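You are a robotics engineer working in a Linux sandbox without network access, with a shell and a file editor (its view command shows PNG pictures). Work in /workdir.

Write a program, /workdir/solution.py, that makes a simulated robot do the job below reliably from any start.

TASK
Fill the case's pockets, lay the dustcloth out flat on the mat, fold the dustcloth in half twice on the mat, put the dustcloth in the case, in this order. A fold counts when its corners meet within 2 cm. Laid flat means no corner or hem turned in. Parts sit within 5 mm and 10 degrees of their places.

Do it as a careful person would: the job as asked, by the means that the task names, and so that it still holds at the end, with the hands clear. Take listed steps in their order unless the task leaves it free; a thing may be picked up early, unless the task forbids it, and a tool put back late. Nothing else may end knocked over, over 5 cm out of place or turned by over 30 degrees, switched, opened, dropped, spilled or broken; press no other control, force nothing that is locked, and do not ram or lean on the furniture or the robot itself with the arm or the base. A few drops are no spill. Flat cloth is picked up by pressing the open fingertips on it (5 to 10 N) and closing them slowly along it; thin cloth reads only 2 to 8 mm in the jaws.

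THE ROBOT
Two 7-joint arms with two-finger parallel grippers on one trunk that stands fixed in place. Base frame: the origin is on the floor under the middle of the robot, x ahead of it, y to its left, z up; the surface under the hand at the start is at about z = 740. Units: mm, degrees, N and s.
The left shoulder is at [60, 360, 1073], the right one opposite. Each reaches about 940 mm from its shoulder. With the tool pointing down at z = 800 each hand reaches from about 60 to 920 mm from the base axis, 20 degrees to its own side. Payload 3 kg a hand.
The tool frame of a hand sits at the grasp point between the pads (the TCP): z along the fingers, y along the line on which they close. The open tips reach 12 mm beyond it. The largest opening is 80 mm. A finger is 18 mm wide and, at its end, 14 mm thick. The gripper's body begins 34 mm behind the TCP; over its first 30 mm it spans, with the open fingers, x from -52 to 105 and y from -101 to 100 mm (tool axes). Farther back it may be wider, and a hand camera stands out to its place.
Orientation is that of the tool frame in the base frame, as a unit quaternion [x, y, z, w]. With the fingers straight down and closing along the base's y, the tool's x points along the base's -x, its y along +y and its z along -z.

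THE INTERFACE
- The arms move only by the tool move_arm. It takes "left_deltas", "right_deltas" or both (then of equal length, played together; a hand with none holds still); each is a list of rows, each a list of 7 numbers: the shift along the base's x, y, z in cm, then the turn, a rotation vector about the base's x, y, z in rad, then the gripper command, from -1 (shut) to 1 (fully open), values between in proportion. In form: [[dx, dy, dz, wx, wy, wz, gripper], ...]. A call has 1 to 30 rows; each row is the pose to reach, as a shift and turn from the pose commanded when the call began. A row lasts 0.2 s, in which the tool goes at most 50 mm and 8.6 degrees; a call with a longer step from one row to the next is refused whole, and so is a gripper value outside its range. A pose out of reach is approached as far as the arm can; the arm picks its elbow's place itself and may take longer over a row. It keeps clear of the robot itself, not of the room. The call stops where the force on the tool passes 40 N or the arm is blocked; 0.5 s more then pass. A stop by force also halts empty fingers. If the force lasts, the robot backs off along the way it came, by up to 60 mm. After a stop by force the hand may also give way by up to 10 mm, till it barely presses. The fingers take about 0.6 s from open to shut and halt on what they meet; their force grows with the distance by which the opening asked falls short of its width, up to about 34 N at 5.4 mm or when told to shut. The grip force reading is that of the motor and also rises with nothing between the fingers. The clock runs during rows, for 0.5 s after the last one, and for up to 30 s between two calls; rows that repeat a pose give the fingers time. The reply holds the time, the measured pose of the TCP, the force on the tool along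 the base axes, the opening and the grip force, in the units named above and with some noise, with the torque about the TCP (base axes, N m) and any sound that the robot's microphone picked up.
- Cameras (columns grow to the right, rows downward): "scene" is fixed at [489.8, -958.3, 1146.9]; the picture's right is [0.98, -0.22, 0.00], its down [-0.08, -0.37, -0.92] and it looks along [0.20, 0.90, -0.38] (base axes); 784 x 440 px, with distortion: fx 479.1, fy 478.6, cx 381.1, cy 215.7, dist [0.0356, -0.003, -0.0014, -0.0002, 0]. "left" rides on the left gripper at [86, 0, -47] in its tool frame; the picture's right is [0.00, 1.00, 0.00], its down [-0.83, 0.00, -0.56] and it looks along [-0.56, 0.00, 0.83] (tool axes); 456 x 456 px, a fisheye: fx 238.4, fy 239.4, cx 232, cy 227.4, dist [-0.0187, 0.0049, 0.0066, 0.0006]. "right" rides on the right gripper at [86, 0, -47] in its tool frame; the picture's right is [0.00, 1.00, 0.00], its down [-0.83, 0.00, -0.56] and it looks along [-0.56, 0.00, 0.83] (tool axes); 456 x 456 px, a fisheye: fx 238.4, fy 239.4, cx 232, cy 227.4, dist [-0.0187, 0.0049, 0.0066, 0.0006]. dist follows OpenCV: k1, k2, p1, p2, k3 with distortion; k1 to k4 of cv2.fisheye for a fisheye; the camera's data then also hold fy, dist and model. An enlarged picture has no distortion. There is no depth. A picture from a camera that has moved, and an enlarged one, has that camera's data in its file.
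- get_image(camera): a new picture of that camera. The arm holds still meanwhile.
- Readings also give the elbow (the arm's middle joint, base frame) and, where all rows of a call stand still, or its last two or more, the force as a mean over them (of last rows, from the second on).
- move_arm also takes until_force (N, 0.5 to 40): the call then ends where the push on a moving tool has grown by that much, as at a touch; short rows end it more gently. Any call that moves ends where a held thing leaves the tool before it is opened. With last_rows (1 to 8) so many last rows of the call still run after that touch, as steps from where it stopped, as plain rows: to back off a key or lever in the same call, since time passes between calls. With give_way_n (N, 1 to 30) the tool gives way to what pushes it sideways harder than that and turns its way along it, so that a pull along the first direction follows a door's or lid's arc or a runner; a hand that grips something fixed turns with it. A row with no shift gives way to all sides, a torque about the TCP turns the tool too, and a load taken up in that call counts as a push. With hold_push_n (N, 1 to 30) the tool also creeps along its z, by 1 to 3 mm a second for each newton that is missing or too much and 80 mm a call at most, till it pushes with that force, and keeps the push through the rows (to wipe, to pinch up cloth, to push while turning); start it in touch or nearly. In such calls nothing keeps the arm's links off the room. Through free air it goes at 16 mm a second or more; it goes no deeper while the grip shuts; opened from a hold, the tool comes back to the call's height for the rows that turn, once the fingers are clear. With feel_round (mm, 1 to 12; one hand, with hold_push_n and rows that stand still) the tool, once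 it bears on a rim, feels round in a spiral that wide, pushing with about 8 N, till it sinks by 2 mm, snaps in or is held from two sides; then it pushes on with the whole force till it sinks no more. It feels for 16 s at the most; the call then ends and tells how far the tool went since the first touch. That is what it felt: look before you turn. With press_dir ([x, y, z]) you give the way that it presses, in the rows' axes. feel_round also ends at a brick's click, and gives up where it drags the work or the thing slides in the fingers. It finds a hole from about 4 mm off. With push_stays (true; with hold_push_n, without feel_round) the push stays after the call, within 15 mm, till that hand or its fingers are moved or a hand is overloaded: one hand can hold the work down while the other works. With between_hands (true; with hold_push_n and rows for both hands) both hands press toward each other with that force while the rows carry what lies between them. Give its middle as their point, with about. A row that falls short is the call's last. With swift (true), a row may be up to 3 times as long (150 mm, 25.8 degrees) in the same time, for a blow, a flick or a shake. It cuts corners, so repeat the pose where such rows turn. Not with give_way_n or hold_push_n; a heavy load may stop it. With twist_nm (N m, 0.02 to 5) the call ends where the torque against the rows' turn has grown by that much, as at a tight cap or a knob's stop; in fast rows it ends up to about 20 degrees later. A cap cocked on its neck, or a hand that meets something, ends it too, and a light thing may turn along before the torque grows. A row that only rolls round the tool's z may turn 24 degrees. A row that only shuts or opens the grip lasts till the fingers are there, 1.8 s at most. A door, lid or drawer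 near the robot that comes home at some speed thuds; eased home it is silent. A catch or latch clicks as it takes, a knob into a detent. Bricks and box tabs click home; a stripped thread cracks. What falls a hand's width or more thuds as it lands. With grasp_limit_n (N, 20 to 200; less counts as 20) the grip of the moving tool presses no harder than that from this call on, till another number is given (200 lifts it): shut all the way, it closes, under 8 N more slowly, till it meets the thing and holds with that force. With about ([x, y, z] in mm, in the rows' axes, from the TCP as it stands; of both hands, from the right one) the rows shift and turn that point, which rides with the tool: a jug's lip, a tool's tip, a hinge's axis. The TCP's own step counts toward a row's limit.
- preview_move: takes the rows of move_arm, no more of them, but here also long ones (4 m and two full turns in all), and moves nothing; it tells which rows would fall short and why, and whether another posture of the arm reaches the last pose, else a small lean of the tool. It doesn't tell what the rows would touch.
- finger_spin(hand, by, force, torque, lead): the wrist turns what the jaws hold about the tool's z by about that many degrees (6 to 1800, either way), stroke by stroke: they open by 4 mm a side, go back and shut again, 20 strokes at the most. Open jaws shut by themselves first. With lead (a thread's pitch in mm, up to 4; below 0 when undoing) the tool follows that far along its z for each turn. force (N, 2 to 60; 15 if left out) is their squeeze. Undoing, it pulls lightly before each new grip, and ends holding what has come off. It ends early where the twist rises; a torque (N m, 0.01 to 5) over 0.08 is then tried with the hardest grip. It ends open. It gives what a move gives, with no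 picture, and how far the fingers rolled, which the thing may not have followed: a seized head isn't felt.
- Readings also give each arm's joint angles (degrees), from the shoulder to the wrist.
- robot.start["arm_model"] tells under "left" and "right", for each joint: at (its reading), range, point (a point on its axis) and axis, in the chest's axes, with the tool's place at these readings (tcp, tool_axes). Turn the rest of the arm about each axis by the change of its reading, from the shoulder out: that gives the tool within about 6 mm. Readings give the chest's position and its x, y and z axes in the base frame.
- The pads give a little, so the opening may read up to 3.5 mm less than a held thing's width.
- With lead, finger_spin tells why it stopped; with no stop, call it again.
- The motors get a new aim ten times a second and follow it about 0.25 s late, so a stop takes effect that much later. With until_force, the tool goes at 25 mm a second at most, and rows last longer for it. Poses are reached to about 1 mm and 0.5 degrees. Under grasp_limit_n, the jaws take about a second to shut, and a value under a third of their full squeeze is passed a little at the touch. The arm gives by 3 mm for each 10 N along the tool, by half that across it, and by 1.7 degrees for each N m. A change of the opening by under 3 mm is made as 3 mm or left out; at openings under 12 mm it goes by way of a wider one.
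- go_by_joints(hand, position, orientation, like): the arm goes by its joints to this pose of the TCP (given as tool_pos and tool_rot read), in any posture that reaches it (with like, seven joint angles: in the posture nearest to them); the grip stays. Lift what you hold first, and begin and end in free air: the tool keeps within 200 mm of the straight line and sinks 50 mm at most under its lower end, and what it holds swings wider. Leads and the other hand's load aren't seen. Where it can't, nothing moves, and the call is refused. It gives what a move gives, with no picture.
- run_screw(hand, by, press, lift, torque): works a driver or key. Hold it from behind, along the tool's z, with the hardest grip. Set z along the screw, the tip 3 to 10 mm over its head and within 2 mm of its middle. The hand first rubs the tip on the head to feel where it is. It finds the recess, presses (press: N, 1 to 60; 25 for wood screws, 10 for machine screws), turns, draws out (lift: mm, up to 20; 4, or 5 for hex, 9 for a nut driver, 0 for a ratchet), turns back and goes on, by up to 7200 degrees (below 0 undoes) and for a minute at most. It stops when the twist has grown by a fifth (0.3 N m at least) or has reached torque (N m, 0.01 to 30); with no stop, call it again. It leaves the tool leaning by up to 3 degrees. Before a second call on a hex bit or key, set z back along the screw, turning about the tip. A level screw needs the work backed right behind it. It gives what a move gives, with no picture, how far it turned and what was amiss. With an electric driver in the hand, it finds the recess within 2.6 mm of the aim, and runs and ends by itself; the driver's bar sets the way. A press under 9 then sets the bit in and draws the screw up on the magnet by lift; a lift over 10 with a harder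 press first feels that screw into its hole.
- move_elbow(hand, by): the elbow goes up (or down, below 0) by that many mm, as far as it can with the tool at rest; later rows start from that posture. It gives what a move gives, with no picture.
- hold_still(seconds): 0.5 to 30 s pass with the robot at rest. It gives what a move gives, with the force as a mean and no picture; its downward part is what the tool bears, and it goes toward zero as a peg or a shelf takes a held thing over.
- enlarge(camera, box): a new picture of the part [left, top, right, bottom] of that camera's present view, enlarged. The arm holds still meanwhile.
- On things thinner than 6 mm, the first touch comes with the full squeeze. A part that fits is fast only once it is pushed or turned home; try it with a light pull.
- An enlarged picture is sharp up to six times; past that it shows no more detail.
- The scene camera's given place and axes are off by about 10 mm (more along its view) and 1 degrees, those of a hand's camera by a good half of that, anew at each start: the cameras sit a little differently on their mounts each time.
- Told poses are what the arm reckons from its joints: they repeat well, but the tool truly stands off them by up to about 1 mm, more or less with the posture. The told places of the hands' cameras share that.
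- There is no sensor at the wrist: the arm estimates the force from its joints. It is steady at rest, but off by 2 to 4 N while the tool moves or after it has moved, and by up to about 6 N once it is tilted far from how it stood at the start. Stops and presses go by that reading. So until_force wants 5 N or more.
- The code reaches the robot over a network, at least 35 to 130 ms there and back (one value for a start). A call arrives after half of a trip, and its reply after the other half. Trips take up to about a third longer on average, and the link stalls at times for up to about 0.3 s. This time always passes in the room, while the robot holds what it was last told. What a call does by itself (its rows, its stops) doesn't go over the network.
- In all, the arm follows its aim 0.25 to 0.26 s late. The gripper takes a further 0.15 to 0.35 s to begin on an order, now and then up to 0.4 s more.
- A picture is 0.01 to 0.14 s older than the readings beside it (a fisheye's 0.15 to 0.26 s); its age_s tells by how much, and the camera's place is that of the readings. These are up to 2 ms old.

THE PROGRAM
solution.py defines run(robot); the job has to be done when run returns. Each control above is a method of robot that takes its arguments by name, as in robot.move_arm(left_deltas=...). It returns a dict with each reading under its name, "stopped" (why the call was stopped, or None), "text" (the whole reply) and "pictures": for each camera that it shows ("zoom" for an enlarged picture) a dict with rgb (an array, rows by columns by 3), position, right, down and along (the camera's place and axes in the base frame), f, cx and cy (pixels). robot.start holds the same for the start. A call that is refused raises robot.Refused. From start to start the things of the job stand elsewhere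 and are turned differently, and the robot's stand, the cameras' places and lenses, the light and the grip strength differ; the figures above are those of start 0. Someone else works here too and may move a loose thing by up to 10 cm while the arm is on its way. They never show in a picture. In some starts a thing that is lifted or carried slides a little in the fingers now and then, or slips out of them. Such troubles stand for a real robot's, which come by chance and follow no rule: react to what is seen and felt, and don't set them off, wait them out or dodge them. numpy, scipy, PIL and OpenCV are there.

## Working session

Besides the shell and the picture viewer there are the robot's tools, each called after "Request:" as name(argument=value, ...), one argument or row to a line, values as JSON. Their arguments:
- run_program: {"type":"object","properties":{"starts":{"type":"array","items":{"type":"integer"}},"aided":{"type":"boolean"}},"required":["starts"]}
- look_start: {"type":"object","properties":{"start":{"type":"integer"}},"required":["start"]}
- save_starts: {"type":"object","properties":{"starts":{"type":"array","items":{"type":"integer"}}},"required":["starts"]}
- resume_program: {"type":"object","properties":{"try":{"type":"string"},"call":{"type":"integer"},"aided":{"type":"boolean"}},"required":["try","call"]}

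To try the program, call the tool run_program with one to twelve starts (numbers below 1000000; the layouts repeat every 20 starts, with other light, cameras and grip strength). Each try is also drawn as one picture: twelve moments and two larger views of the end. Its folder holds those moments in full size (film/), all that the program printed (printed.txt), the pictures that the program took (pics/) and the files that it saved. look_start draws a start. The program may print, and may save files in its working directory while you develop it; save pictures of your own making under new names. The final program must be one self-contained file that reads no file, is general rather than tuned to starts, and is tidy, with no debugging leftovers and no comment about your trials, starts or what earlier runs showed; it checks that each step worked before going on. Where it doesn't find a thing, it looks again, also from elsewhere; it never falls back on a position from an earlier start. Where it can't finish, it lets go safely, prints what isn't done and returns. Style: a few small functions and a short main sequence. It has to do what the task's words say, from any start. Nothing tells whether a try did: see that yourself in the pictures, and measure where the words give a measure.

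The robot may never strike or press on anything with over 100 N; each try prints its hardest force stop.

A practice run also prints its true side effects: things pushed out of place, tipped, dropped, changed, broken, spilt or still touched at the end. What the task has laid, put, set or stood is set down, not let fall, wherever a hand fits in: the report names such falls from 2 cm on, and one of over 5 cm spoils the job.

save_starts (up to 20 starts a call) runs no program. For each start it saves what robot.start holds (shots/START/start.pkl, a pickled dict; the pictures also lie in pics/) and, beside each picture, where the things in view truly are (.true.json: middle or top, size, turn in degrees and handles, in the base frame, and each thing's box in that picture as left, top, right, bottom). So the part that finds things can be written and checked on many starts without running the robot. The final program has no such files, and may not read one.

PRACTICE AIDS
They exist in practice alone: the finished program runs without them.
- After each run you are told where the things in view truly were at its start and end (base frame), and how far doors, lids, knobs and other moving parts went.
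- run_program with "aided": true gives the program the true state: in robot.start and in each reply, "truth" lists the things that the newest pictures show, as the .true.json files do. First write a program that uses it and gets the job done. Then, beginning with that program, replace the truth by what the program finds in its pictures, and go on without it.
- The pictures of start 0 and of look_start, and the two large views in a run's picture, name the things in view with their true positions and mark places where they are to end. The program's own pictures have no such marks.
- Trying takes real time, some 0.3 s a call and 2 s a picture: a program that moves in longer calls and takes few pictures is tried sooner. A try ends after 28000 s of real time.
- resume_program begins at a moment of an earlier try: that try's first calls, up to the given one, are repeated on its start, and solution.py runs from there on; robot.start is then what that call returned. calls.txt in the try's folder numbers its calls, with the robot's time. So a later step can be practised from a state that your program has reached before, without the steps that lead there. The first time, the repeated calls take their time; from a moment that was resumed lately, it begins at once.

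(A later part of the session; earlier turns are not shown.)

```bash
cd /workdir && cat dev/src/10_core.py
```

```text
"""Fill the kit case's pockets, spread the dustcloth, fold it twice and stow it in the case.

Lengths are in mm and angles in degrees, in the robot's base frame. A hand's attitude is (facing, lean, roll):
the compass direction of its camera side, how far the fingers lean that way, and their sideways lean.
"""
from dataclasses import dataclass
from functools import cached_property

import cv2
import numpy as np
from scipy.optimize import least_squares
from scipy.spatial.transform import Rotation

UP = np.array([0.0, 0.0, 1.0])
LENS = np.array([86.0, 0.0, -47.0])
CAMERA_AXES = np.array([[0, 1, 0], [-0.8275, 0, -0.5615], [-0.5615, 0, 0.8275]])
GAZE = np.array([-0.37, 0.0, 0.93])
FULL_OPENING = 80.0


class Trouble(Exception):
    """A step has failed in a way that the program cannot mend."""


class Mishap(Exception):
    """Something has slipped or was not where it seemed, so that the step has to be taken up anew."""


# ---------------------------------------------------------------- geometry

def vec(*parts):
    return np.hstack(parts).astype(float)


def norm(v):
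    return np.linalg.norm(v, axis=-1)


def unit(v):
    return v / np.maximum(norm(v), 1e-9)[..., None]


def heading(angle):
    return np.stack([np.cos(np.radians(angle)), np.sin(np.radians(angle)), np.zeros_like(angle)], -1)


def bearing(v):
    return np.degrees(np.arctan2(v[..., 1], v[..., 0]))


def wrap(angle, period=360):
    return (angle + period / 2) % period - period / 2


def turn(yaw, pitch=0.0, roll=0.0):
    return Rotation.from_euler("ZYX", [yaw, pitch, roll], degrees=True)


def tool_turn(attitude):
    return Rotation.from_euler("ZXY", [attitude[0], attitude[2], -attitude[1]], degrees=True) * turn(0, 0, 180)


def attitude_of(rot):
    facing, roll, pitch = (rot * turn(0, 0, 180)).as_euler("ZXY", degrees=True)
    return vec(facing, -pitch, roll)


def lattice(xs, ys, zs):
    return np.stack(np.meshgrid(xs, ys, zs, indexing="ij"), -1).reshape(-1, 3).astype(float)


def disc(radius):
    return cv2.getStructuringElement(cv2.MORPH_ELLIPSE, (2 * radius + 1, 2 * radius + 1))


def filled_hull(shape, px):
    hull = cv2.convexHull(np.round(np.clip(px, -1e4, 1e4) * 16).astype(np.int32))
    return cv2.fillConvexPoly(np.zeros(shape[:2], np.uint8), hull, 1, shift=4) > 0


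def grown(mask, radius):
    """The mask widened by so many pixels, or narrowed if below zero."""
    return (cv2.dilate if radius > 0 else cv2.erode)(mask.astype(np.uint8), disc(abs(int(radius)))) > 0


def block(x, y, z):
    """The corners of a box of this size that stands on the origin."""
    return lattice([-x / 2, x / 2], [-y / 2, y / 2], [0, z])


def rings(*levels, sides=36):
    """Points on circles about the z axis, each given as (radius, height)."""
    return np.vstack([radius * heading(np.arange(sides) * 360 / sides) + z * UP for radius, z in levels])


@dataclass
class Pose:
    at: np.ndarray
    rot: Rotation

    def __call__(self, points):
        return np.asarray(points) @ self.rot.as_matrix().T + self.at

    def __mul__(self, other):
        return Pose(self(other.at), self.rot * other.rot)

    def inverse(self):
        return Pose(-self.rot.inv().apply(self.at), self.rot.inv())

    @property
    def yaw(self):
        return bearing(self.rot.apply([1, 0, 0]))


class Plan:
    """A level raster about a point, for pictures and heights as seen from straight above."""

    def __init__(self, centre, half_x, half_y, cell):
        self.origin, self.cell = vec(centre[0] + half_x, centre[1] + half_y, centre[2]), cell
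        self.shape = int(2 * half_x / cell), int(2 * half_y / cell)

    def world(self, px):
        px = np.asarray(px, float)
        return self.origin - self.cell * np.stack([px[..., 1], px[..., 0], 0 * px[..., 0]], -1)

    def pixels(self, points):
        return (self.origin - np.asarray(points))[..., 1::-1] / self.cell

    @cached_property
    def points(self):
        return self.world(np.dstack(np.indices(self.shape)[::-1]))

    def footprint(self, points):
        return filled_hull(self.shape, self.pixels(points))


# ---------------------------------------------------------------- cameras

class View:
    """A picture with its camera; mount is the camera's true offset (shift, rotation vector) from its told place."""

    def __init__(self, picture, mount, grey=(1, 1, 1)):
        self.rgb, self.grey = np.ascontiguousarray(picture["rgb"]), np.float32(grey)
        self.focal = vec(picture["f"], picture.get("fy", picture["f"]))
        self.centre = vec(picture["cx"], picture["cy"])
        self.dist = np.array(picture["dist"], float) if picture.get("model") == "fisheye" else None
        axes = np.array([picture["right"], picture["down"], picture["along"]], float).T
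        self.told = Pose(vec(picture["position"]), Rotation.from_matrix(axes))
        self.remount(mount)

    def remount(self, mount):
        pose = self.told * Pose(mount[:3], Rotation.from_rotvec(mount[3:]))
        self.at, self.axes = pose.at, pose.rot.as_matrix()

    def pixels(self, points):
        seen = (np.asarray(points, float) - self.at) @ self.axes
        across, depth = seen[..., :2], seen[..., 2]
        if self.dist is None:
            return across / np.maximum(depth, 1e-3)[..., None] * self.focal + self.centre
        angle = np.minimum(np.arctan2(norm(across), depth), 1.4)
        radius = angle * np.polyval(vec(self.dist[::-1], 1), angle ** 2)
        return unit(across) * radius[..., None] * self.focal + self.centre

    def own_rays(self, px):
        flat = ((np.asarray(px, float) - self.centre) / self.focal).reshape(-1, 1, 2)
        if self.dist is not None:
            flat = cv2.fisheye.undistortPoints(flat, np.eye(3), self.dist)
        return unit(np.c_[flat.reshape(-1, 2), np.ones(len(flat))])

    def rays(self, px):
        return self.own_rays(px) @ self.axes.T

    def on_level(self, px, z):
        rays = self.rays(px)
        return self.at + rays * ((z - self.at[2]) / np.minimum(rays[:, 2:], -1e-3))

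    def sample(self, points, image=None):
        px = self.pixels(points).astype(np.float32)
        return cv2.remap(self.rgb if image is None else image, px[..., 0], px[..., 1], cv2.INTER_LINEAR)

    def colours(self, plan=None, blur=0.8):
        """White-balanced hue, saturation and brightness (the median being 1) of the picture or of its plan."""
        rgb = cv2.GaussianBlur(self.rgb / self.grey, (0, 0), blur)
        hue, saturation, value = cv2.split(cv2.cvtColor(self.sample(plan.points, rgb) if plan else rgb, cv2.COLOR_RGB2HSV))
        return hue, saturation, value / np.median(value[value > 0])

    def clear(self, points):
        """Which points are in the picture and not behind the camera's own hand, if that is open."""
        ray = unit((np.asarray(points, float) - self.at) @ self.axes)
        px = self.pixels(points)
        down = np.degrees(np.arctan2(ray[..., 1], ray[..., 2]))
        inside = np.all((px > 2) & (px < vec(self.rgb.shape[1::-1]) - 3), -1)
        return inside & (ray[..., 2] > 0.57) & ((down < 9) | ((down < 31) & (np.abs(ray[..., 0]) < 0.23)))


def fit_mount(views, plan):
    """The camera offset that makes rays to the same features meet best, or None if too few features match."""
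    sift, found = cv2.SIFT_create(contrastThreshold=0.015, enable_precise_upscale=True), []
    for view in views:
        grey = cv2.cvtColor(view.sample(plan.points), cv2.COLOR_RGB2GRAY)
        keys, codes = sift.detectAndCompute(grey, cv2.erode(view.clear(plan.points).astype(np.uint8), disc(4)))
        if len(keys) > 1:
            places = plan.world([key.pt for key in keys])
            found.append((view, view.own_rays(view.pixels(places)), places, codes))
    pairs = []
    for i, (one, rays, places, codes) in enumerate(found):
        for other, other_rays, other_places, other_codes in found[:i]:
            same = [(a.queryIdx, a.trainIdx) for a, b in cv2.BFMatcher().knnMatch(codes, other_codes, k=2)
                    if a.distance < 0.75 * b.distance and norm(places[a.queryIdx] - other_places[a.trainIdx]) < 60]
            if same:
                pairs.append((one, rays[np.array(same)[:, 0]], other, other_rays[np.array(same)[:, 1]]))

    def gaps(mount):
        for view in views:
            view.remount(mount)
        normals = [np.cross(a @ one.axes.T, b @ other.axes.T) for one, a, other, b in pairs]
        return vec(*[n @ (pair[0].at - pair[2].at) / np.maximum(norm(n), 0.02) for n, pair in zip(normals, pairs)],
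                   mount / [20, 20, 20, 0.04, 0.04, 0.04])

    mount = np.zeros(6)
    for scale in (3, 1, 0.4):
        mount = least_squares(gaps, mount, loss="cauchy", f_scale=scale, x_scale=[1, 1, 1, .005, .005, .005]).x
    return mount if np.sum(np.abs(gaps(mount)) < 1) > 60 else None


# ---------------------------------------------------------------- arms

class Hand:
    """One arm with its gripper and camera. A waypoint is (x, y, z, facing, lean, roll, opening)."""

    def __init__(self, rig, name, side):
        self.rig, self.name, self.side = rig, name, side
        self.shoulder = vec(rig.readings["chest position"]) + [60, 360 * side, 0]
        self.opening, self.mount, self.grey = FULL_OPENING, np.zeros(6), np.ones(3)

    def reading(self, what):
        return np.array(self.rig.readings[f"{self.name}_{what}"], float)

    @property
    def pose(self):
        return Pose(self.reading("tool_pos"), Rotation.from_quat(self.reading("tool_rot")))

    @property
    def here(self):
        return self.waypoint(self.pose.at, attitude_of(self.pose.rot))

    def wrist_middle(self, at):
        """The facing at which the last joint is in the middle of its range."""
        return bearing(vec(at) - self.shoulder) + 135 * self.side

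    def waypoint(self, at, attitude, opening=None):
        middle = self.wrist_middle(at)
        return vec(at, middle + wrap(attitude[0] - middle), attitude[1:], self.opening if opening is None else opening)

    def overreach(self, at, attitude):
        """By how much the wrist would be farther from the shoulder than a nearly straight arm allows."""
        along = tool_turn(attitude).apply(UP)
        flange = at - 207 * along - self.shoulder
        return np.hypot(flange @ along, norm(np.cross(flange, along)) - 88) - 700

    def reaches(self, at, attitude):
        return self.overreach(at, attitude) < 0 and abs(wrap(attitude[0] - self.wrist_middle(at))) < 155

    def drawn_in(self, waypoint):
        """The waypoint, brought level toward the shoulder if it lies beyond the arm's length."""
        for _ in range(3):
            excess = max(self.overreach(waypoint[:3], waypoint[3:6]) - 24, 0)
            waypoint = vec(waypoint[:2] - excess * unit(waypoint[:2] - self.shoulder[:2]), waypoint[2:])
        return waypoint

    def is_at(self, waypoint):
        askew = (tool_turn(waypoint[3:6]) * self.pose.rot.inv()).magnitude()
        return norm(self.pose.at - waypoint[:3]) < 8 and np.degrees(askew) < 3

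    def toward(self, at=None, attitude=None, opening=None):
        here = self.here
        return self.waypoint(here[:3] if at is None else at, here[3:6] if attitude is None else attitude, opening)

    def go(self, at=None, attitude=None, opening=None, **options):
        return self.rig.move({self: [self.toward(at, attitude, opening)]}, **options)

    def gazing(self, target, distance, attitude):
        """The waypoint from which the camera sees the target well clear of the fingers."""
        return self.waypoint(target - tool_turn(attitude).apply(LENS + distance * GAZE), attitude)

    def look(self, around=None):
        """A picture from the hand at rest: the whole view, or the part that holds the given points, enlarged."""
        if not self.rig.rested:
            self.rig.rest(0.5)
        if around is None:
            picture = self.rig.robot.get_image(camera=self.name)["pictures"][self.name]
        else:
            lens = self.rig.robot.start["pictures"][self.name]
            axes = self.pose.rot * Rotation.from_matrix(CAMERA_AXES.T)
            px = View({**lens, "position": self.pose(LENS), **dict(zip(("right", "down", "along"), axes.as_matrix().T))},
                      self.mount).pixels(around)
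            side = min(lens["rgb"].shape[:2])
            half = np.clip(np.ptp(px, axis=0).max() / 2, 40, side / 2)
            middle = np.clip((px.min(0) + px.max(0)) / 2, half, side - half)
            box = [int(edge) for edge in vec(middle - half, middle + half)]
            picture = self.rig.robot.enlarge(camera=self.name, box=box)["pictures"]["zoom"]
        return View(picture, self.mount, self.grey)


class Rig:
    """The robot with its latest readings."""

    def __init__(self, robot):
        self.robot, self.readings, self.rested = robot, robot.start, False
        self.left, self.right = Hand(self, "left", 1), Hand(self, "right", -1)
        self.hands = self.left, self.right

    def rest(self, seconds):
        self.readings, self.rested = self.robot.hold_still(seconds=seconds), True

    def play(self, rows, **options):
        """Runs the hands through their waypoints, one a row; tells whether they got through without the touch asked for."""
        deltas = {}
        for hand, points in rows.items():
            pose = hand.pose
            deltas[hand.name + "_deltas"] = [
                vec((p[:3] - pose.at) / 10, (tool_turn(p[3:6]) * pose.rot.inv()).as_rotvec(),
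                    np.clip(2 * p[6] / FULL_OPENING - 1, -1, 1)).tolist() for p in points]
            hand.opening = points[-1][6]
        try:
            self.readings, self.rested = self.robot.move_arm(**deltas, **options), False
        except self.robot.Refused as refusal:
            raise Mishap(refusal) from refusal
        stop = self.readings["stopped"]
        if stop and ("left the tool" in stop or "its limit" in stop or not options.keys() & {"until_force", "feel_round"}):
            raise Mishap(stop)
        return not stop

    def move(self, paths, speed=40.0, spin=6.5, **options):
        """Moves the hands together along paths with equally many waypoints, at speed mm and spin degrees a row."""
        corners = np.array([[hand.here, *path] for hand, path in paths.items()]).swapaxes(0, 1)
        rows = []
        for start, end in zip(corners, corners[1:]):
            way = end - start
            swing = np.hypot(np.abs(way[:, 3]) + np.abs(way[:, 5]), way[:, 4])
            count = int(np.ceil(max(norm(way[:, :3]).max() / speed, swing.max() / spin, 1)))
            rows += [[hand.drawn_in(w) for hand, w in zip(paths, start + way * k / count)] for k in range(1, count + 1)]
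        for chunk in np.array_split(np.array(rows), -(-len(rows) // 30)):
            if not self.play(dict(zip(paths, chunk.swapaxes(0, 1))), **options):
                return False
            if "hold_push_n" not in options and not all(hand.is_at(w) for hand, w in zip(paths, chunk[-1])):
                raise Mishap("a pose was out of reach")
        return True
```

```bash
cd /workdir && cat dev/src/20_things.py dev/src/30_bench.py
```

```text
# ---------------------------------------------------------------- the things and how they look

TABLE_Z = 740.0
MAT_SIZE, MAT_THICKNESS = (360, 420), 2.0
CASE_SIZE, POCKET_DEPTH = (350, 250, 46), 14.0
BAY_MIDDLE, BAY_SIZE = vec(-74, 0, 4), (192, 240)


def tinted(middle, spread, least_saturation):
    """A test for a hue; a strictness above 1 asks for more saturation."""
    return lambda hue, saturation, value, strictness=1: (
        (np.abs(wrap(hue - middle)) < spread) & (saturation > least_saturation * strictness))


def white(hue, saturation, value, strictness=1):
    return (saturation < 0.22) & (value > 0.5 + 0.8 * strictness)


table_green = tinted(130, 45, 0.11)
case_blue = tinted(212, 25, 0.2)
pocket_yellow = tinted(44, 24, 0.3)
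STRICTNESS = 1, 1.35, 1.8


@dataclass(eq=False)
class Part:
    """A part as it stands in its pocket, from the middle of its foot: shape has the colour, rest has not."""
    name: str
    colour: object
    shape: np.ndarray
    grip_height: float
    pocket_at: tuple
    pocket: np.ndarray
    rest: np.ndarray = None

    @property
    def body(self):
        return self.shape if self.rest is None else np.vstack([self.shape, self.rest])

    @property
    def is_round(self):
        return len(self.pocket) > 8


BOTTLE = Part("thread lock bottle", tinted(0, 13, 0.3), rings((13, 0), (13, 48)), 46,
              (143, 12), rings((14.5, 0)), rings((6, 58), (2, 80)))
POT = Part("grease pot", white, rings((23, 40), (22, 42)), 33, (137, 85), rings((24.5, 0)), rings((22, 0)))
DRIVER = Part("short screwdriver", tinted(133, 25, 0.27),
              turn(30).apply(rings((11, 35), (16.5, 43), (16.5, 82), (11, 90), sides=6)), 70,
              (140.5, -70), rings((4, 0)), rings((1, 0), (2.7, 5)))
WAX = Part("wax stick", tinted(21, 11, 0.35), rings((10.5, 0), (10.5, 61), (9.5, 62)), 50, (62, 6), rings((12, 0)))
BOX = Part("bit box", tinted(49, 16, 0.28), np.vstack([block(34, 67, 26), block(31, 70, 26), block(31, 67, 28)]), 25,
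           (62, -71.5), block(37, 73, 0))
TAPE = Part("tape roll", tinted(220, 18, 0.24), rings((27, 0), (27, 25)), 23, (62, 78.5), rings((28.5, 0)))
PARTS = BOTTLE, POT, DRIVER, BOX, WAX, TAPE
COMPASS = heading(np.arange(0, 360, 10))


def blobs(mask, least=20):
    outlines, _ = cv2.findContours(cv2.morphologyEx(mask.astype(np.uint8), cv2.MORPH_OPEN, disc(1)),
                                   cv2.RETR_EXTERNAL, cv2.CHAIN_APPROX_NONE)
    return [outline[:, 0] for outline in outlines if cv2.contourArea(outline) > least]


def reach_gaps(view, points, outline, level):
    """By how much the points' silhouette reaches beyond an outline on that level, in each compass direction."""
    shadow = view.at + (points - view.at) * ((level - view.at[2]) / (points[:, 2:] - view.at[2]))
    return (shadow @ COMPASS.T).max(0) - (outline @ COMPASS.T).max(0)


def fit_silhouette(view, shape, guess, outline_px):
    """Slides and turns a shape about the vertical till its silhouette fits an outline. Gives its pose and the misfit."""
    middle = guess(shape.mean(0))
    outline = view.on_level(outline_px, middle[2])
    start = (outline.min(0) + outline.max(0)) / 2

    def moved(x):
        return Pose(start + vec(x[:2], 0), turn(x[2])) * Pose(guess.at - middle, guess.rot)

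    def gaps(x):
        return reach_gaps(view, moved(x)(shape), outline, middle[2]) + x[3]

    fit = np.zeros(4)
    for scale in (3, 0.6):
        fit = least_squares(lambda x: vec(gaps(x), x[2] / 60, 3 * x[3]), fit, loss="cauchy", f_scale=scale,
                            x_scale=[1, 1, 3, 1], max_nfev=25).x
    return moved(fit), np.abs(gaps(fit)).mean() + abs(fit[3]) / 3


def stances(part, z, long_way):
    """The poses in which a part may rest on a level, given the bearing of its silhouette's long side."""
    rots = [] if part is DRIVER else [turn(long_way + 90)]
    if part in (BOTTLE, DRIVER, WAX):
        rots.append(turn(long_way, 90))
    return [Pose((z - rot.apply(part.body)[:, 2].min()) * UP, rot) for rot in rots]


def is_upright(pose):
    return pose.rot.apply(UP)[2] > 0.7


def tip_first(view, part, pose):
    """The pose of a lying part, turned end for end if its bright tip shows at the other end."""
    middle, tip = part.shape.mean(0), part.rest.mean(0)
    other = pose * Pose(2 * middle, turn(0, 0, 180))
    line = np.linspace(0.75 * tip + 0.25 * middle, tip, 12)[None]
    return max(pose, other, key=lambda p: view.sample(p(line)).min(-1).mean())


def find_part(view, part, z, near=None, hidden=False):
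    """The pose of the part, resting at height z, that best fits a blob of its colour, or None."""
    colours, fits = view.colours(), []
    for strictness in STRICTNESS:
        for outline in blobs(part.colour(*colours, strictness) & ~np.asarray(hidden)):
            middle, sides, angle = cv2.minAreaRect(np.float32(view.on_level(outline, z + 20)[:, :2]))
            if 15 < min(sides) and max(sides) < 130 and (near is None or norm(near[:2] - middle) < 40):
                for stance in stances(part, z, angle + 90 * (sides[1] > sides[0])):
                    pose, misfit = fit_silhouette(view, part.shape, stance, outline)
                    fits.append((misfit + 0.5 * (not is_upright(pose) and part is not DRIVER), pose))
    misfit, pose = min(fits, key=lambda fit: fit[0], default=(np.inf, None))
    say("find", part.name, len(fits), misfit, pose and pose.at, pose and pose.yaw)
    if misfit > 2.2:
        return None
    return pose if part.rest is None or is_upright(pose) else tip_first(view, part, pose)


def find_pocket(view, part, expected):
    """The pose of the part's empty pocket, if the view shows it near the expected one."""
    hue, saturation, value = view.colours()
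    yellow_rim = Pose(expected.at - (part is POT) * POCKET_DEPTH * UP, expected.rot)
    fits = [fit_silhouette(view, part.pocket, yellow_rim, outline) for strictness in STRICTNESS
            for outline in blobs(pocket_yellow(hue, saturation, value, strictness) | (part is DRIVER) & (value < 0.5))
            if norm(view.on_level(outline, expected.at[2]).mean(0) - expected.at) < 20]
    pose, misfit = min(fits, key=lambda fit: fit[1], default=(None, np.inf))
    say("pocket", part.name, len(fits), misfit, pose and pose.at, pose and pose.yaw, "expected", expected.at)
    if misfit > 1.2:
        return None
    return Pose(vec(pose.at[:2], expected.at[2]), expected.rot if part.is_round else pose.rot)


def match_pattern(plan, evidence, pattern, yaws):
    """The pose on a plan that best lays a pattern over the evidence, both being lists of signed images, and its score."""
    best = -np.inf, None
    for yaw in yaws:
        patch = Plan(vec(0, 0, 0), 300, 300, plan.cell)
        score = sum(cv2.filter2D(np.float32(image), -1, np.float32(kernel / np.abs(kernel).sum()), borderType=cv2.BORDER_CONSTANT)
                    for image, kernel in zip(evidence, pattern(patch, turn(yaw))))
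        _, top, _, px = cv2.minMaxLoc(score)
        best = max(best, (top / len(evidence), Pose(plan.world(px), turn(yaw))), key=lambda item: item[0])
    return best[::-1]


def signed(view, plan, colour):
    """+1 where the plan has the colour, -1 where it has not, 0 where it isn't seen."""
    return (2.0 * colour(*view.colours(plan)) - 1) * view.clear(plan.points)


def with_rim(mask, width):
    return grown(mask, -1) * 1.0 - (grown(mask, width) & ~grown(mask, 1))


def find_mat(view):
    def pattern(patch, rot):
        inside = patch.footprint(rot.apply(block(*MAT_SIZE, 0)))
        return [-with_rim(inside, 6) * ~grown(inside, -10)]

    plan = Plan(vec(760, 0, TABLE_Z + MAT_THICKNESS), 420, 700, 3)
    pose, score = match_pattern(plan, [signed(view, plan, table_green)], pattern, np.arange(-20, 21, 2))
    return pose if score > 0.45 else None


def find_case(view):
    """The case's pose, with the origin in the middle of its underside."""
    def pattern(patch, rot):
        pockets = np.any([patch.footprint(rot.apply(part.pocket + vec(part.pocket_at, 0))) for part in PARTS], 0)
        outside = patch.footprint(rot.apply(block(*CASE_SIZE)))
        bay = patch.footprint(rot.apply(block(*BAY_SIZE, 0) + BAY_MIDDLE))
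        return with_rim(pockets, 4), with_rim(bay, 8) * ~grown(bay, -10), -with_rim(outside, 5) * ~grown(outside, -6)

    plan = Plan(vec(760, -100, TABLE_Z + CASE_SIZE[2]), 420, 700, 2.5)
    evidence = [signed(view, plan, colour) for colour in (pocket_yellow, case_blue, table_green)]
    pose, score = match_pattern(plan, evidence, pattern, np.arange(-40, 41, 4))
    pose, score = match_pattern(plan, evidence, pattern, pose.yaw + np.arange(-3, 4))
    return Pose(pose.at - CASE_SIZE[2] * UP, pose.rot) if score > 0.35 else None
# ---------------------------------------------------------------- the bench

def hand_points(opening):
    """Points on the outside of a hand, in its tool frame."""
    fingers = [lattice([-9, 0, 9], [side * (opening / 2 + out)], [z])
               for side in (1, -1) for out, z in ((0, 12), (7, 12), (14, 12), (14, -8), (21, -20), (28, -30))]
    across = np.linspace(-100, 100, 26)
    return np.vstack([*fingers, lattice([-22, -11, 0, 11, 22], across, [-34]), lattice([-32, 32], across, [-60, -80, -100]),
                      lattice([-52, -40], [-16, 0, 16], [-35, -55, -78]), lattice([70, 88, 105], [-15, 0, 15], [-34, -50]),
                      rings((45, -110), (45, -150), (50, -200)), rings((45, -110), sides=12) - [45, 45, 0]])


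class Bench:
    """Where things were last seen."""

    plan = Plan(vec(780, 0, TABLE_Z), 390, 780, 3)

    def __init__(self, rig):
        self.rig, self.mat, self.case, self.parts = rig, None, None, {}
        self.cloth = np.zeros(self.plan.shape, bool)

    @property
    def foam_z(self):
        return self.case.at[2] + CASE_SIZE[2]

    def pocket(self, part):
        return self.case * Pose(vec(part.pocket_at, CASE_SIZE[2]), turn(0))

    def heights(self, margin, without=None):
        """The lowest level at which a hand keeps a margin from everything, over the whole plan."""
        heights = np.full(self.plan.shape, self.mat.at[2] + 1)
        leaflet = self.mat.at[2] + 1.3 * (self.plan.points[..., 0] - self.mat.at[0] - MAT_SIZE[0] / 2 - 15)
        case, bay = (self.plan.footprint(self.case(box)) for box in (block(*CASE_SIZE), block(*BAY_SIZE, 0) + BAY_MIDDLE))
        tops = [(case, self.case(BAY_MIDDLE)[2] + 1), (case & ~bay, self.foam_z + 1.5), (self.cloth, TABLE_Z + 65)]
        for part, pose in self.parts.items():
            if part is not without:
                tops.append((self.plan.footprint(pose(part.body)), pose(part.body)[:, 2].max() + margin * 0.7))
        for footprint, top in tops:
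            heights = np.maximum(heights, top * grown(footprint, margin / self.plan.cell))
        return np.maximum(heights, leaflet)

    def overlap(self, heights, points):
        """By how much the points would have to rise to be clear of the heights."""
        px = np.clip(np.round(self.plan.pixels(points)).astype(int), 0, np.array(self.plan.shape[::-1]) - 1)
        return (heights[px[:, 1], px[:, 0]] - points[:, 2]).max()

    def travel(self, hand, goal, load=np.zeros((0, 3)), without=None):
        """Takes a hand and its load up, across and down to a waypoint, or as far down as is clear."""
        heights, points = self.heights(15, without), np.vstack([hand_points(max(hand.reading("width"), goal[6])), load])
        way = np.linspace(hand.here, goal, 25)
        floors = [w[2] + 10 + self.overlap(heights, Pose(w[:3], tool_turn(w[3:6]))(points)) for w in way]
        start, end = way[0].copy(), goal.copy()
        start[2], end[2] = np.maximum([start[2], end[2]], max(floors))
        start[6], goal = hand.opening, vec(goal[:2], max(goal[2], floors[-1]), goal[3:])
        return self.rig.move({hand: [start, end, goal]})


def parking(hand):
    return hand.waypoint(vec(450, 330 * hand.side, 1080), (180, 0, 0), FULL_OPENING)


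def first_look(bench):
    """Finds the mat and the case, and from the mat's grey the colour cast of each camera."""
    rig = bench.rig
    rig.move({hand: [hand.toward(vec(hand.pose.at[:2], max(hand.pose.at[2], 1000)), opening=FULL_OPENING)] for hand in rig.hands})
    for x, shift, z in ((600, 0, 1100), (620, -120, 1150), (620, 120, 1150), (540, 0, 1200)):
        rig.move({hand: [hand.waypoint(vec(x, 230 * hand.side + shift, z), (180, 0, 0))] for hand in rig.hands})
        views = {hand: hand.look() for hand in rig.hands}
        bench.mat = find_mat(views[rig.right]) or find_mat(views[rig.left])
        if bench.mat:
            spots = bench.mat(lattice(range(-150, 150, 5), range(-180, 180, 5), [0]))
            for hand, view in views.items():
                hand.grey = view.grey = np.median(view.sample(spots[None])[0][view.clear(spots)], 0).astype(np.float32)
            bench.case = find_case(views[rig.right])
            if bench.case:
                return
    raise Trouble("the mat and the case were not found")


def calibrate(bench):
    """Measures how the hand cameras sit, from views of the bench at several places and attitudes."""
    rig, middle = bench.rig, bench.mat.at + 20 * UP
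    views = {hand: [] for hand in rig.hands}
    for distance in (250, 290):
        for x, y, facing, lean in ((20, -110, 180, 0), (20, 110, 180, 0), (-90, 0, 180, 10), (0, 0, 90, -12),
                                   (-90, 0, 80, 30), (30, 110, 10, 5), (30, -110, 10, 5), (70, 0, 10, 38)):
            rig.move({hand: [hand.gazing(middle + [x, y + 290 * hand.side, 0], distance, (facing * hand.side, lean, 0))]
                      for hand in rig.hands})
            for hand in rig.hands:
                views[hand].append(hand.look())
        mounts = [fit_mount(views[hand], Plan(middle + [80, 290 * hand.side, 0], 340, 400, 1.0)) for hand in rig.hands]
        say("mounts", *[m if m is None else vec(m[:3], np.degrees(m[3:]) * 10) for m in mounts])
        if all(mount is not None for mount in mounts):
            rig.left.mount, rig.right.mount = mounts
            return views
    raise Trouble("the hand cameras could not be calibrated")


def survey(bench, hand, target, distance=350):
    bench.travel(hand, hand.gazing(target, distance, (10 * hand.side, 12, 0)))
    return hand.look()
```

```bash
cd /workdir && cat dev/src/40_parts.py; cat dev/x2.py
```

```text
# ---------------------------------------------------------------- filling the pockets

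@dataclass
class Transfer:
    """How a hand takes a part and where it lets go: held is the part's pose in the tool frame."""
    hand: Hand
    held: Pose
    target: Pose
    width: float

    @property
    def opening(self):
        return min(self.width + 22, FULL_OPENING)

    def waypoint(self, pose, rise=0.0):
        tool = pose * self.held.inverse()
        return self.hand.waypoint(tool.at + rise * UP, attitude_of(tool.rot))


def grips(part, pose):
    at = pose(part.grip_height * UP)
    if is_upright(pose):
        facings, leans = pose.yaw + np.arange(0, 360, 15 if part.is_round else 90), (20, 30, 10, 0, 40)
    else:
        at[2] = max(at[2] + 3, pose(part.body)[:, 2].min() + 18)
        facings, leans = bearing(pose.rot.apply(-UP)) + np.array([0, 180]), (45, -20, 25, 0)
    return [Pose(at, tool_turn((facing, lean, 0))) for lean in leans for facing in facings]


def seat_depth(part):
    return 35 if part is DRIVER else POCKET_DEPTH


def seats(bench, part):
    pocket = bench.pocket(part)
    return [pocket * Pose(-seat_depth(part) * UP, turn(yaw)) for yaw in range(0, 360, 15 if part.is_round else 180)]


def plan_transfer(bench, hand, part, pose, targets, may_drop=0.0):
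    """The handiest way to take the part to one of the target poses without touching anything else, or None."""
    def strain(tool):
        facing, lean, _ = attitude_of(tool.rot)
        return abs(wrap(facing - bearing(tool.at - hand.shoulder) - 15 * hand.side)) / 3 + abs(lean - 20)

    def possible(tool, opening, slack):
        return hand.reaches(tool.at, attitude_of(tool.rot)) and bench.overlap(heights, tool(hand_points(opening))) <= slack

    for margin in (15, 6):
        heights = bench.heights(margin, without=part)
        for grip in sorted(grips(part, pose), key=strain):
            held = grip.inverse() * pose
            transfer = Transfer(hand, held, None, np.ptp(held(part.body)[:, 1]))
            if possible(grip, transfer.opening, 0):
                for transfer.target in sorted(targets, key=lambda target: strain(target * held.inverse())):
                    if possible(transfer.target * held.inverse(), min(transfer.width + 12, FULL_OPENING), may_drop):
                        return transfer
    return None


def plan_filling(bench, part, pose):
    return plan_transfer(bench, bench.rig.right, part, pose, seats(bench, part), 15 if part is DRIVER else 8)


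def plan_shift(bench, part):
    """A move of the part to a free spot on the mat from which it can be put in its pocket."""
    pose, heights = bench.parts[part], bench.heights(24, without=part)
    spots = bench.mat(lattice(range(-140, 60, 30), range(-170, 150, 30), [0]))
    for spot in sorted(spots, key=lambda spot: norm(spot - pose.at) + norm(spot - bench.rig.right.shoulder)):
        for way in (-30, -140, 170) if not is_upright(pose) else (0,):
            rot = turn(way - bearing(pose.rot.apply(-UP))) if not is_upright(pose) else turn(-pose.yaw)
            target = Pose(spot, rot) * Pose(-vec(pose(part.body).mean(0)[:2], pose(part.body)[:, 2].min()), turn(0)) * pose
            if bench.overlap(heights, target(part.body)) < 2 and plan_filling(bench, part, target):
                yaws = range(0, 360, 30) if part.is_round and is_upright(pose) else (0,)
                for hand in bench.rig.hands[::-1]:
                    transfer = plan_transfer(bench, hand, part, pose, [target * Pose(0 * UP, turn(yaw)) for yaw in yaws])
                    if transfer:
                        return transfer
    return None


def over(hand, point, attitude):
    """The waypoint that has the camera straight above a point."""
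    attitude = attitude[0], max(attitude[1], 10), 0
    return hand.waypoint(point + 150 * UP - tool_turn(attitude).apply(LENS), attitude)


def surroundings(points, margin=14):
    return np.vstack([points + margin * way for way in COMPASS[::9]])


def case_in_view(bench, view):
    return filled_hull(view.rgb.shape, view.pixels(bench.case(lattice(range(-175, 176, 25), (-125, 125), (0, 46)))))


def locate_parts(bench, parts):
    """Looks for the parts on and around the mat, from further places as long as any is missing."""
    missing = list(parts)
    for shift in ((-40, 0), (-110, 130), (-110, -130), (60, 130), (60, -130)):
        view = survey(bench, bench.rig.right, bench.mat.at + vec(shift, 0))
        for part in list(missing):
            pose = find_part(view, part, bench.mat.at[2], hidden=case_in_view(bench, view))
            if pose and view.clear(pose(part.body)).all():
                bench.parts[part] = pose
                missing.remove(part)
        if not missing:
            break
    for part in missing:
        bench.parts.pop(part, None)


def locate_pocket(bench, part, attitude, load=np.zeros((0, 3))):
    """Looks straight down into the part's pocket and puts the case's known place right by it."""
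    hand = bench.rig.right
    for _ in range(3):
        expected = bench.pocket(part)
        bench.travel(hand, over(hand, expected.at, attitude), load, without=part if len(load) else None)
        pocket = find_pocket(hand.look(surroundings(expected(part.pocket), 20)), part, expected)
        if pocket:
            bench.case = Pose(pocket.at, pocket.rot) * Pose(-vec(part.pocket_at, CASE_SIZE[2]), turn(0))
            if norm(pocket.at - expected.at) < 8:
                return True
        else:
            bench.travel(hand, hand.gazing(bench.case.at + [60, 0, 0], 380, attitude), load)
            bench.case = find_case(hand.look()) or bench.case
    return False


def holds(transfer):
    return transfer.width - 8 < transfer.hand.reading("width") < transfer.width + 3


def take(bench, part, transfer):
    """Looks at the part from straight above and grips it. Tells whether it is in the hand."""
    hand, pose = transfer.hand, bench.parts[part]
    floor = pose(part.body)[:, 2].min()
    bench.travel(hand, over(hand, pose(part.shape.mean(0)), transfer.waypoint(pose)[3:6]))
    seen = find_part(hand.look(surroundings(pose(part.body))), part, floor, near=pose(part.shape.mean(0)))
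    if not seen or norm(seen.at - pose.at) > 12:
        return False
    if is_upright(pose):
        seen.rot = turn(pose.yaw + (0 if part.is_round else wrap(seen.yaw - pose.yaw, 180)))
    else:
        seen.rot = turn(wrap(bearing(seen.rot.apply(UP)) - bearing(pose.rot.apply(UP)))) * pose.rot
    bench.parts[part], grip = seen, transfer.waypoint(seen)
    say("take", part.name, seen.at, truth(part.name) and truth(part.name)["centre"], grip)
    bench.travel(hand, vec(grip[:6], transfer.opening))
    if hand.go(grip[:3], grip[3:6], until_force=12) and hand.go(grip[:3], grip[3:6]):
        bench.rig.play({hand: [hand.toward(opening=0)] * 3})
        transfer.held = hand.pose.inverse() * seen
        say("gripped", hand.reading("width"), transfer.width, hand.pose.at - grip[:3], hand.reading("contact_force"))
        transfer.held.at[1] -= transfer.held(part.shape.mean(0))[1]
        if holds(transfer):
            hand.look()
            return True
    let_go(transfer, transfer.opening)
    return False


def let_go(transfer, opening=None):
    hand = transfer.hand
    opening = opening or min(transfer.width + 12, FULL_OPENING)
    hand.rig.move({hand: [hand.toward(opening=opening)] * 3 + [hand.toward(hand.pose.at + 45 * UP, opening=opening)]}, speed=20)


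def set_down(bench, part, transfer):
    hand, goal = transfer.hand, transfer.waypoint(transfer.target, -1)
    bench.travel(hand, goal, transfer.held(part.body), without=part)
    if holds(transfer):
        hand.go(goal[:3], goal[3:6], until_force=6)
    let_go(transfer)
    bench.parts[part] = transfer.target


def insert(bench, part, transfer):
    """Lowers the held part into its pocket, feeling for it if it meets the rim, and lets go."""
    hand, rig, load = transfer.hand, bench.rig, transfer.held(part.body)
    yaw = transfer.target.yaw - bench.case.yaw
    if part is not DRIVER and not locate_pocket(bench, part, transfer.waypoint(transfer.target)[3:6], load):
        return False
    seat = bench.pocket(part) * Pose(-seat_depth(part) * UP, turn(yaw))
    above, goal = transfer.waypoint(seat, seat_depth(part) + 5), transfer.waypoint(seat)
    goal[2] += max(bench.overlap(bench.heights(6, part), (seat * transfer.held.inverse())(hand_points(transfer.width + 12))), 0)
    bench.travel(hand, above, load, without=part)
    rig.move({hand: [above] * 2}, speed=10)
    hand.look()
    if not holds(transfer):
        return False
    hand.go(above[:3], above[3:6])
    hand.go(goal[:3], goal[3:6], until_force=8)
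    depth = bench.foam_z - (hand.pose * transfer.held).at[2]
    say("insert", part.name, "depth", depth, "aimed", seat_depth(part) - (goal[2] - transfer.waypoint(seat)[2]), hand.pose.at - goal[:3], hand.reading("contact_force"), goal)
    if depth < 3.5:
        rig.play({hand: [hand.toward()] * 2}, hold_push_n=8, feel_round=5, press_dir=[0, 0, -1])
        say("felt", hand.pose.at - goal[:3], rig.readings["text"][:200])
        hand.go(vec(hand.pose.at[:2], goal[2]), until_force=8)
        depth = bench.foam_z - (hand.pose * transfer.held).at[2]
    if depth < 3.5:
        return False
    let_go(transfer)
    bench.parts[part] = seat
    return True


def fill_pocket(bench, part, loose):
    for _ in range(6):
        locate_parts(bench, loose)
        if part not in bench.parts:
            continue
        filling = plan_filling(bench, part, bench.parts[part])
        transfer = filling or plan_shift(bench, part)
        say("plan", part.name, bool(filling), transfer and transfer.hand.name, transfer and transfer.waypoint(bench.parts[part]), transfer and transfer.waypoint(transfer.target))
        if transfer is None:
            return False
        if filling and part is DRIVER and not locate_pocket(bench, part, (-10, 25, 0)):
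            continue
        if transfer.hand is bench.rig.left:
            bench.travel(bench.rig.right, parking(bench.rig.right))
        try:
            if take(bench, part, transfer):
                if filling and insert(bench, part, transfer):
                    return True
                transfer.target = bench.parts[part] if filling else transfer.target
                set_down(bench, part, transfer)
        except Mishap as mishap:
            say("mishap", mishap)
            if holds(transfer):
                transfer.target = bench.parts[part]
                set_down(bench, part, transfer)
            else:
                let_go(transfer)
        if transfer.hand is bench.rig.left:
            bench.travel(bench.rig.left, parking(bench.rig.left))
    return False


def fill_pockets(bench):
    bench.travel(bench.rig.left, parking(bench.rig.left))
    loose = list(PARTS)
    for part in 2 * PARTS:
        if part in loose and fill_pocket(bench, part, loose):
            loose.remove(part)
    if loose:
        raise Trouble("not in its pocket: " + ", ".join(part.name for part in loose))
def run(robot):
    bench=Bench(Rig(robot))
    first_look(bench); say(bench.mat.at,bench.case.at,bench.case.yaw)
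    calibrate(bench)
    checkpoint(bench,'cpa')
    try: fill_pockets(bench)
    except Trouble as e: say(e)
    survey(bench,bench.rig.right,bench.case.at+[80,0,0],250)
    bench.travel(bench.rig.right,parking(bench.rig.right))
    checkpoint(bench,'cpb')
```

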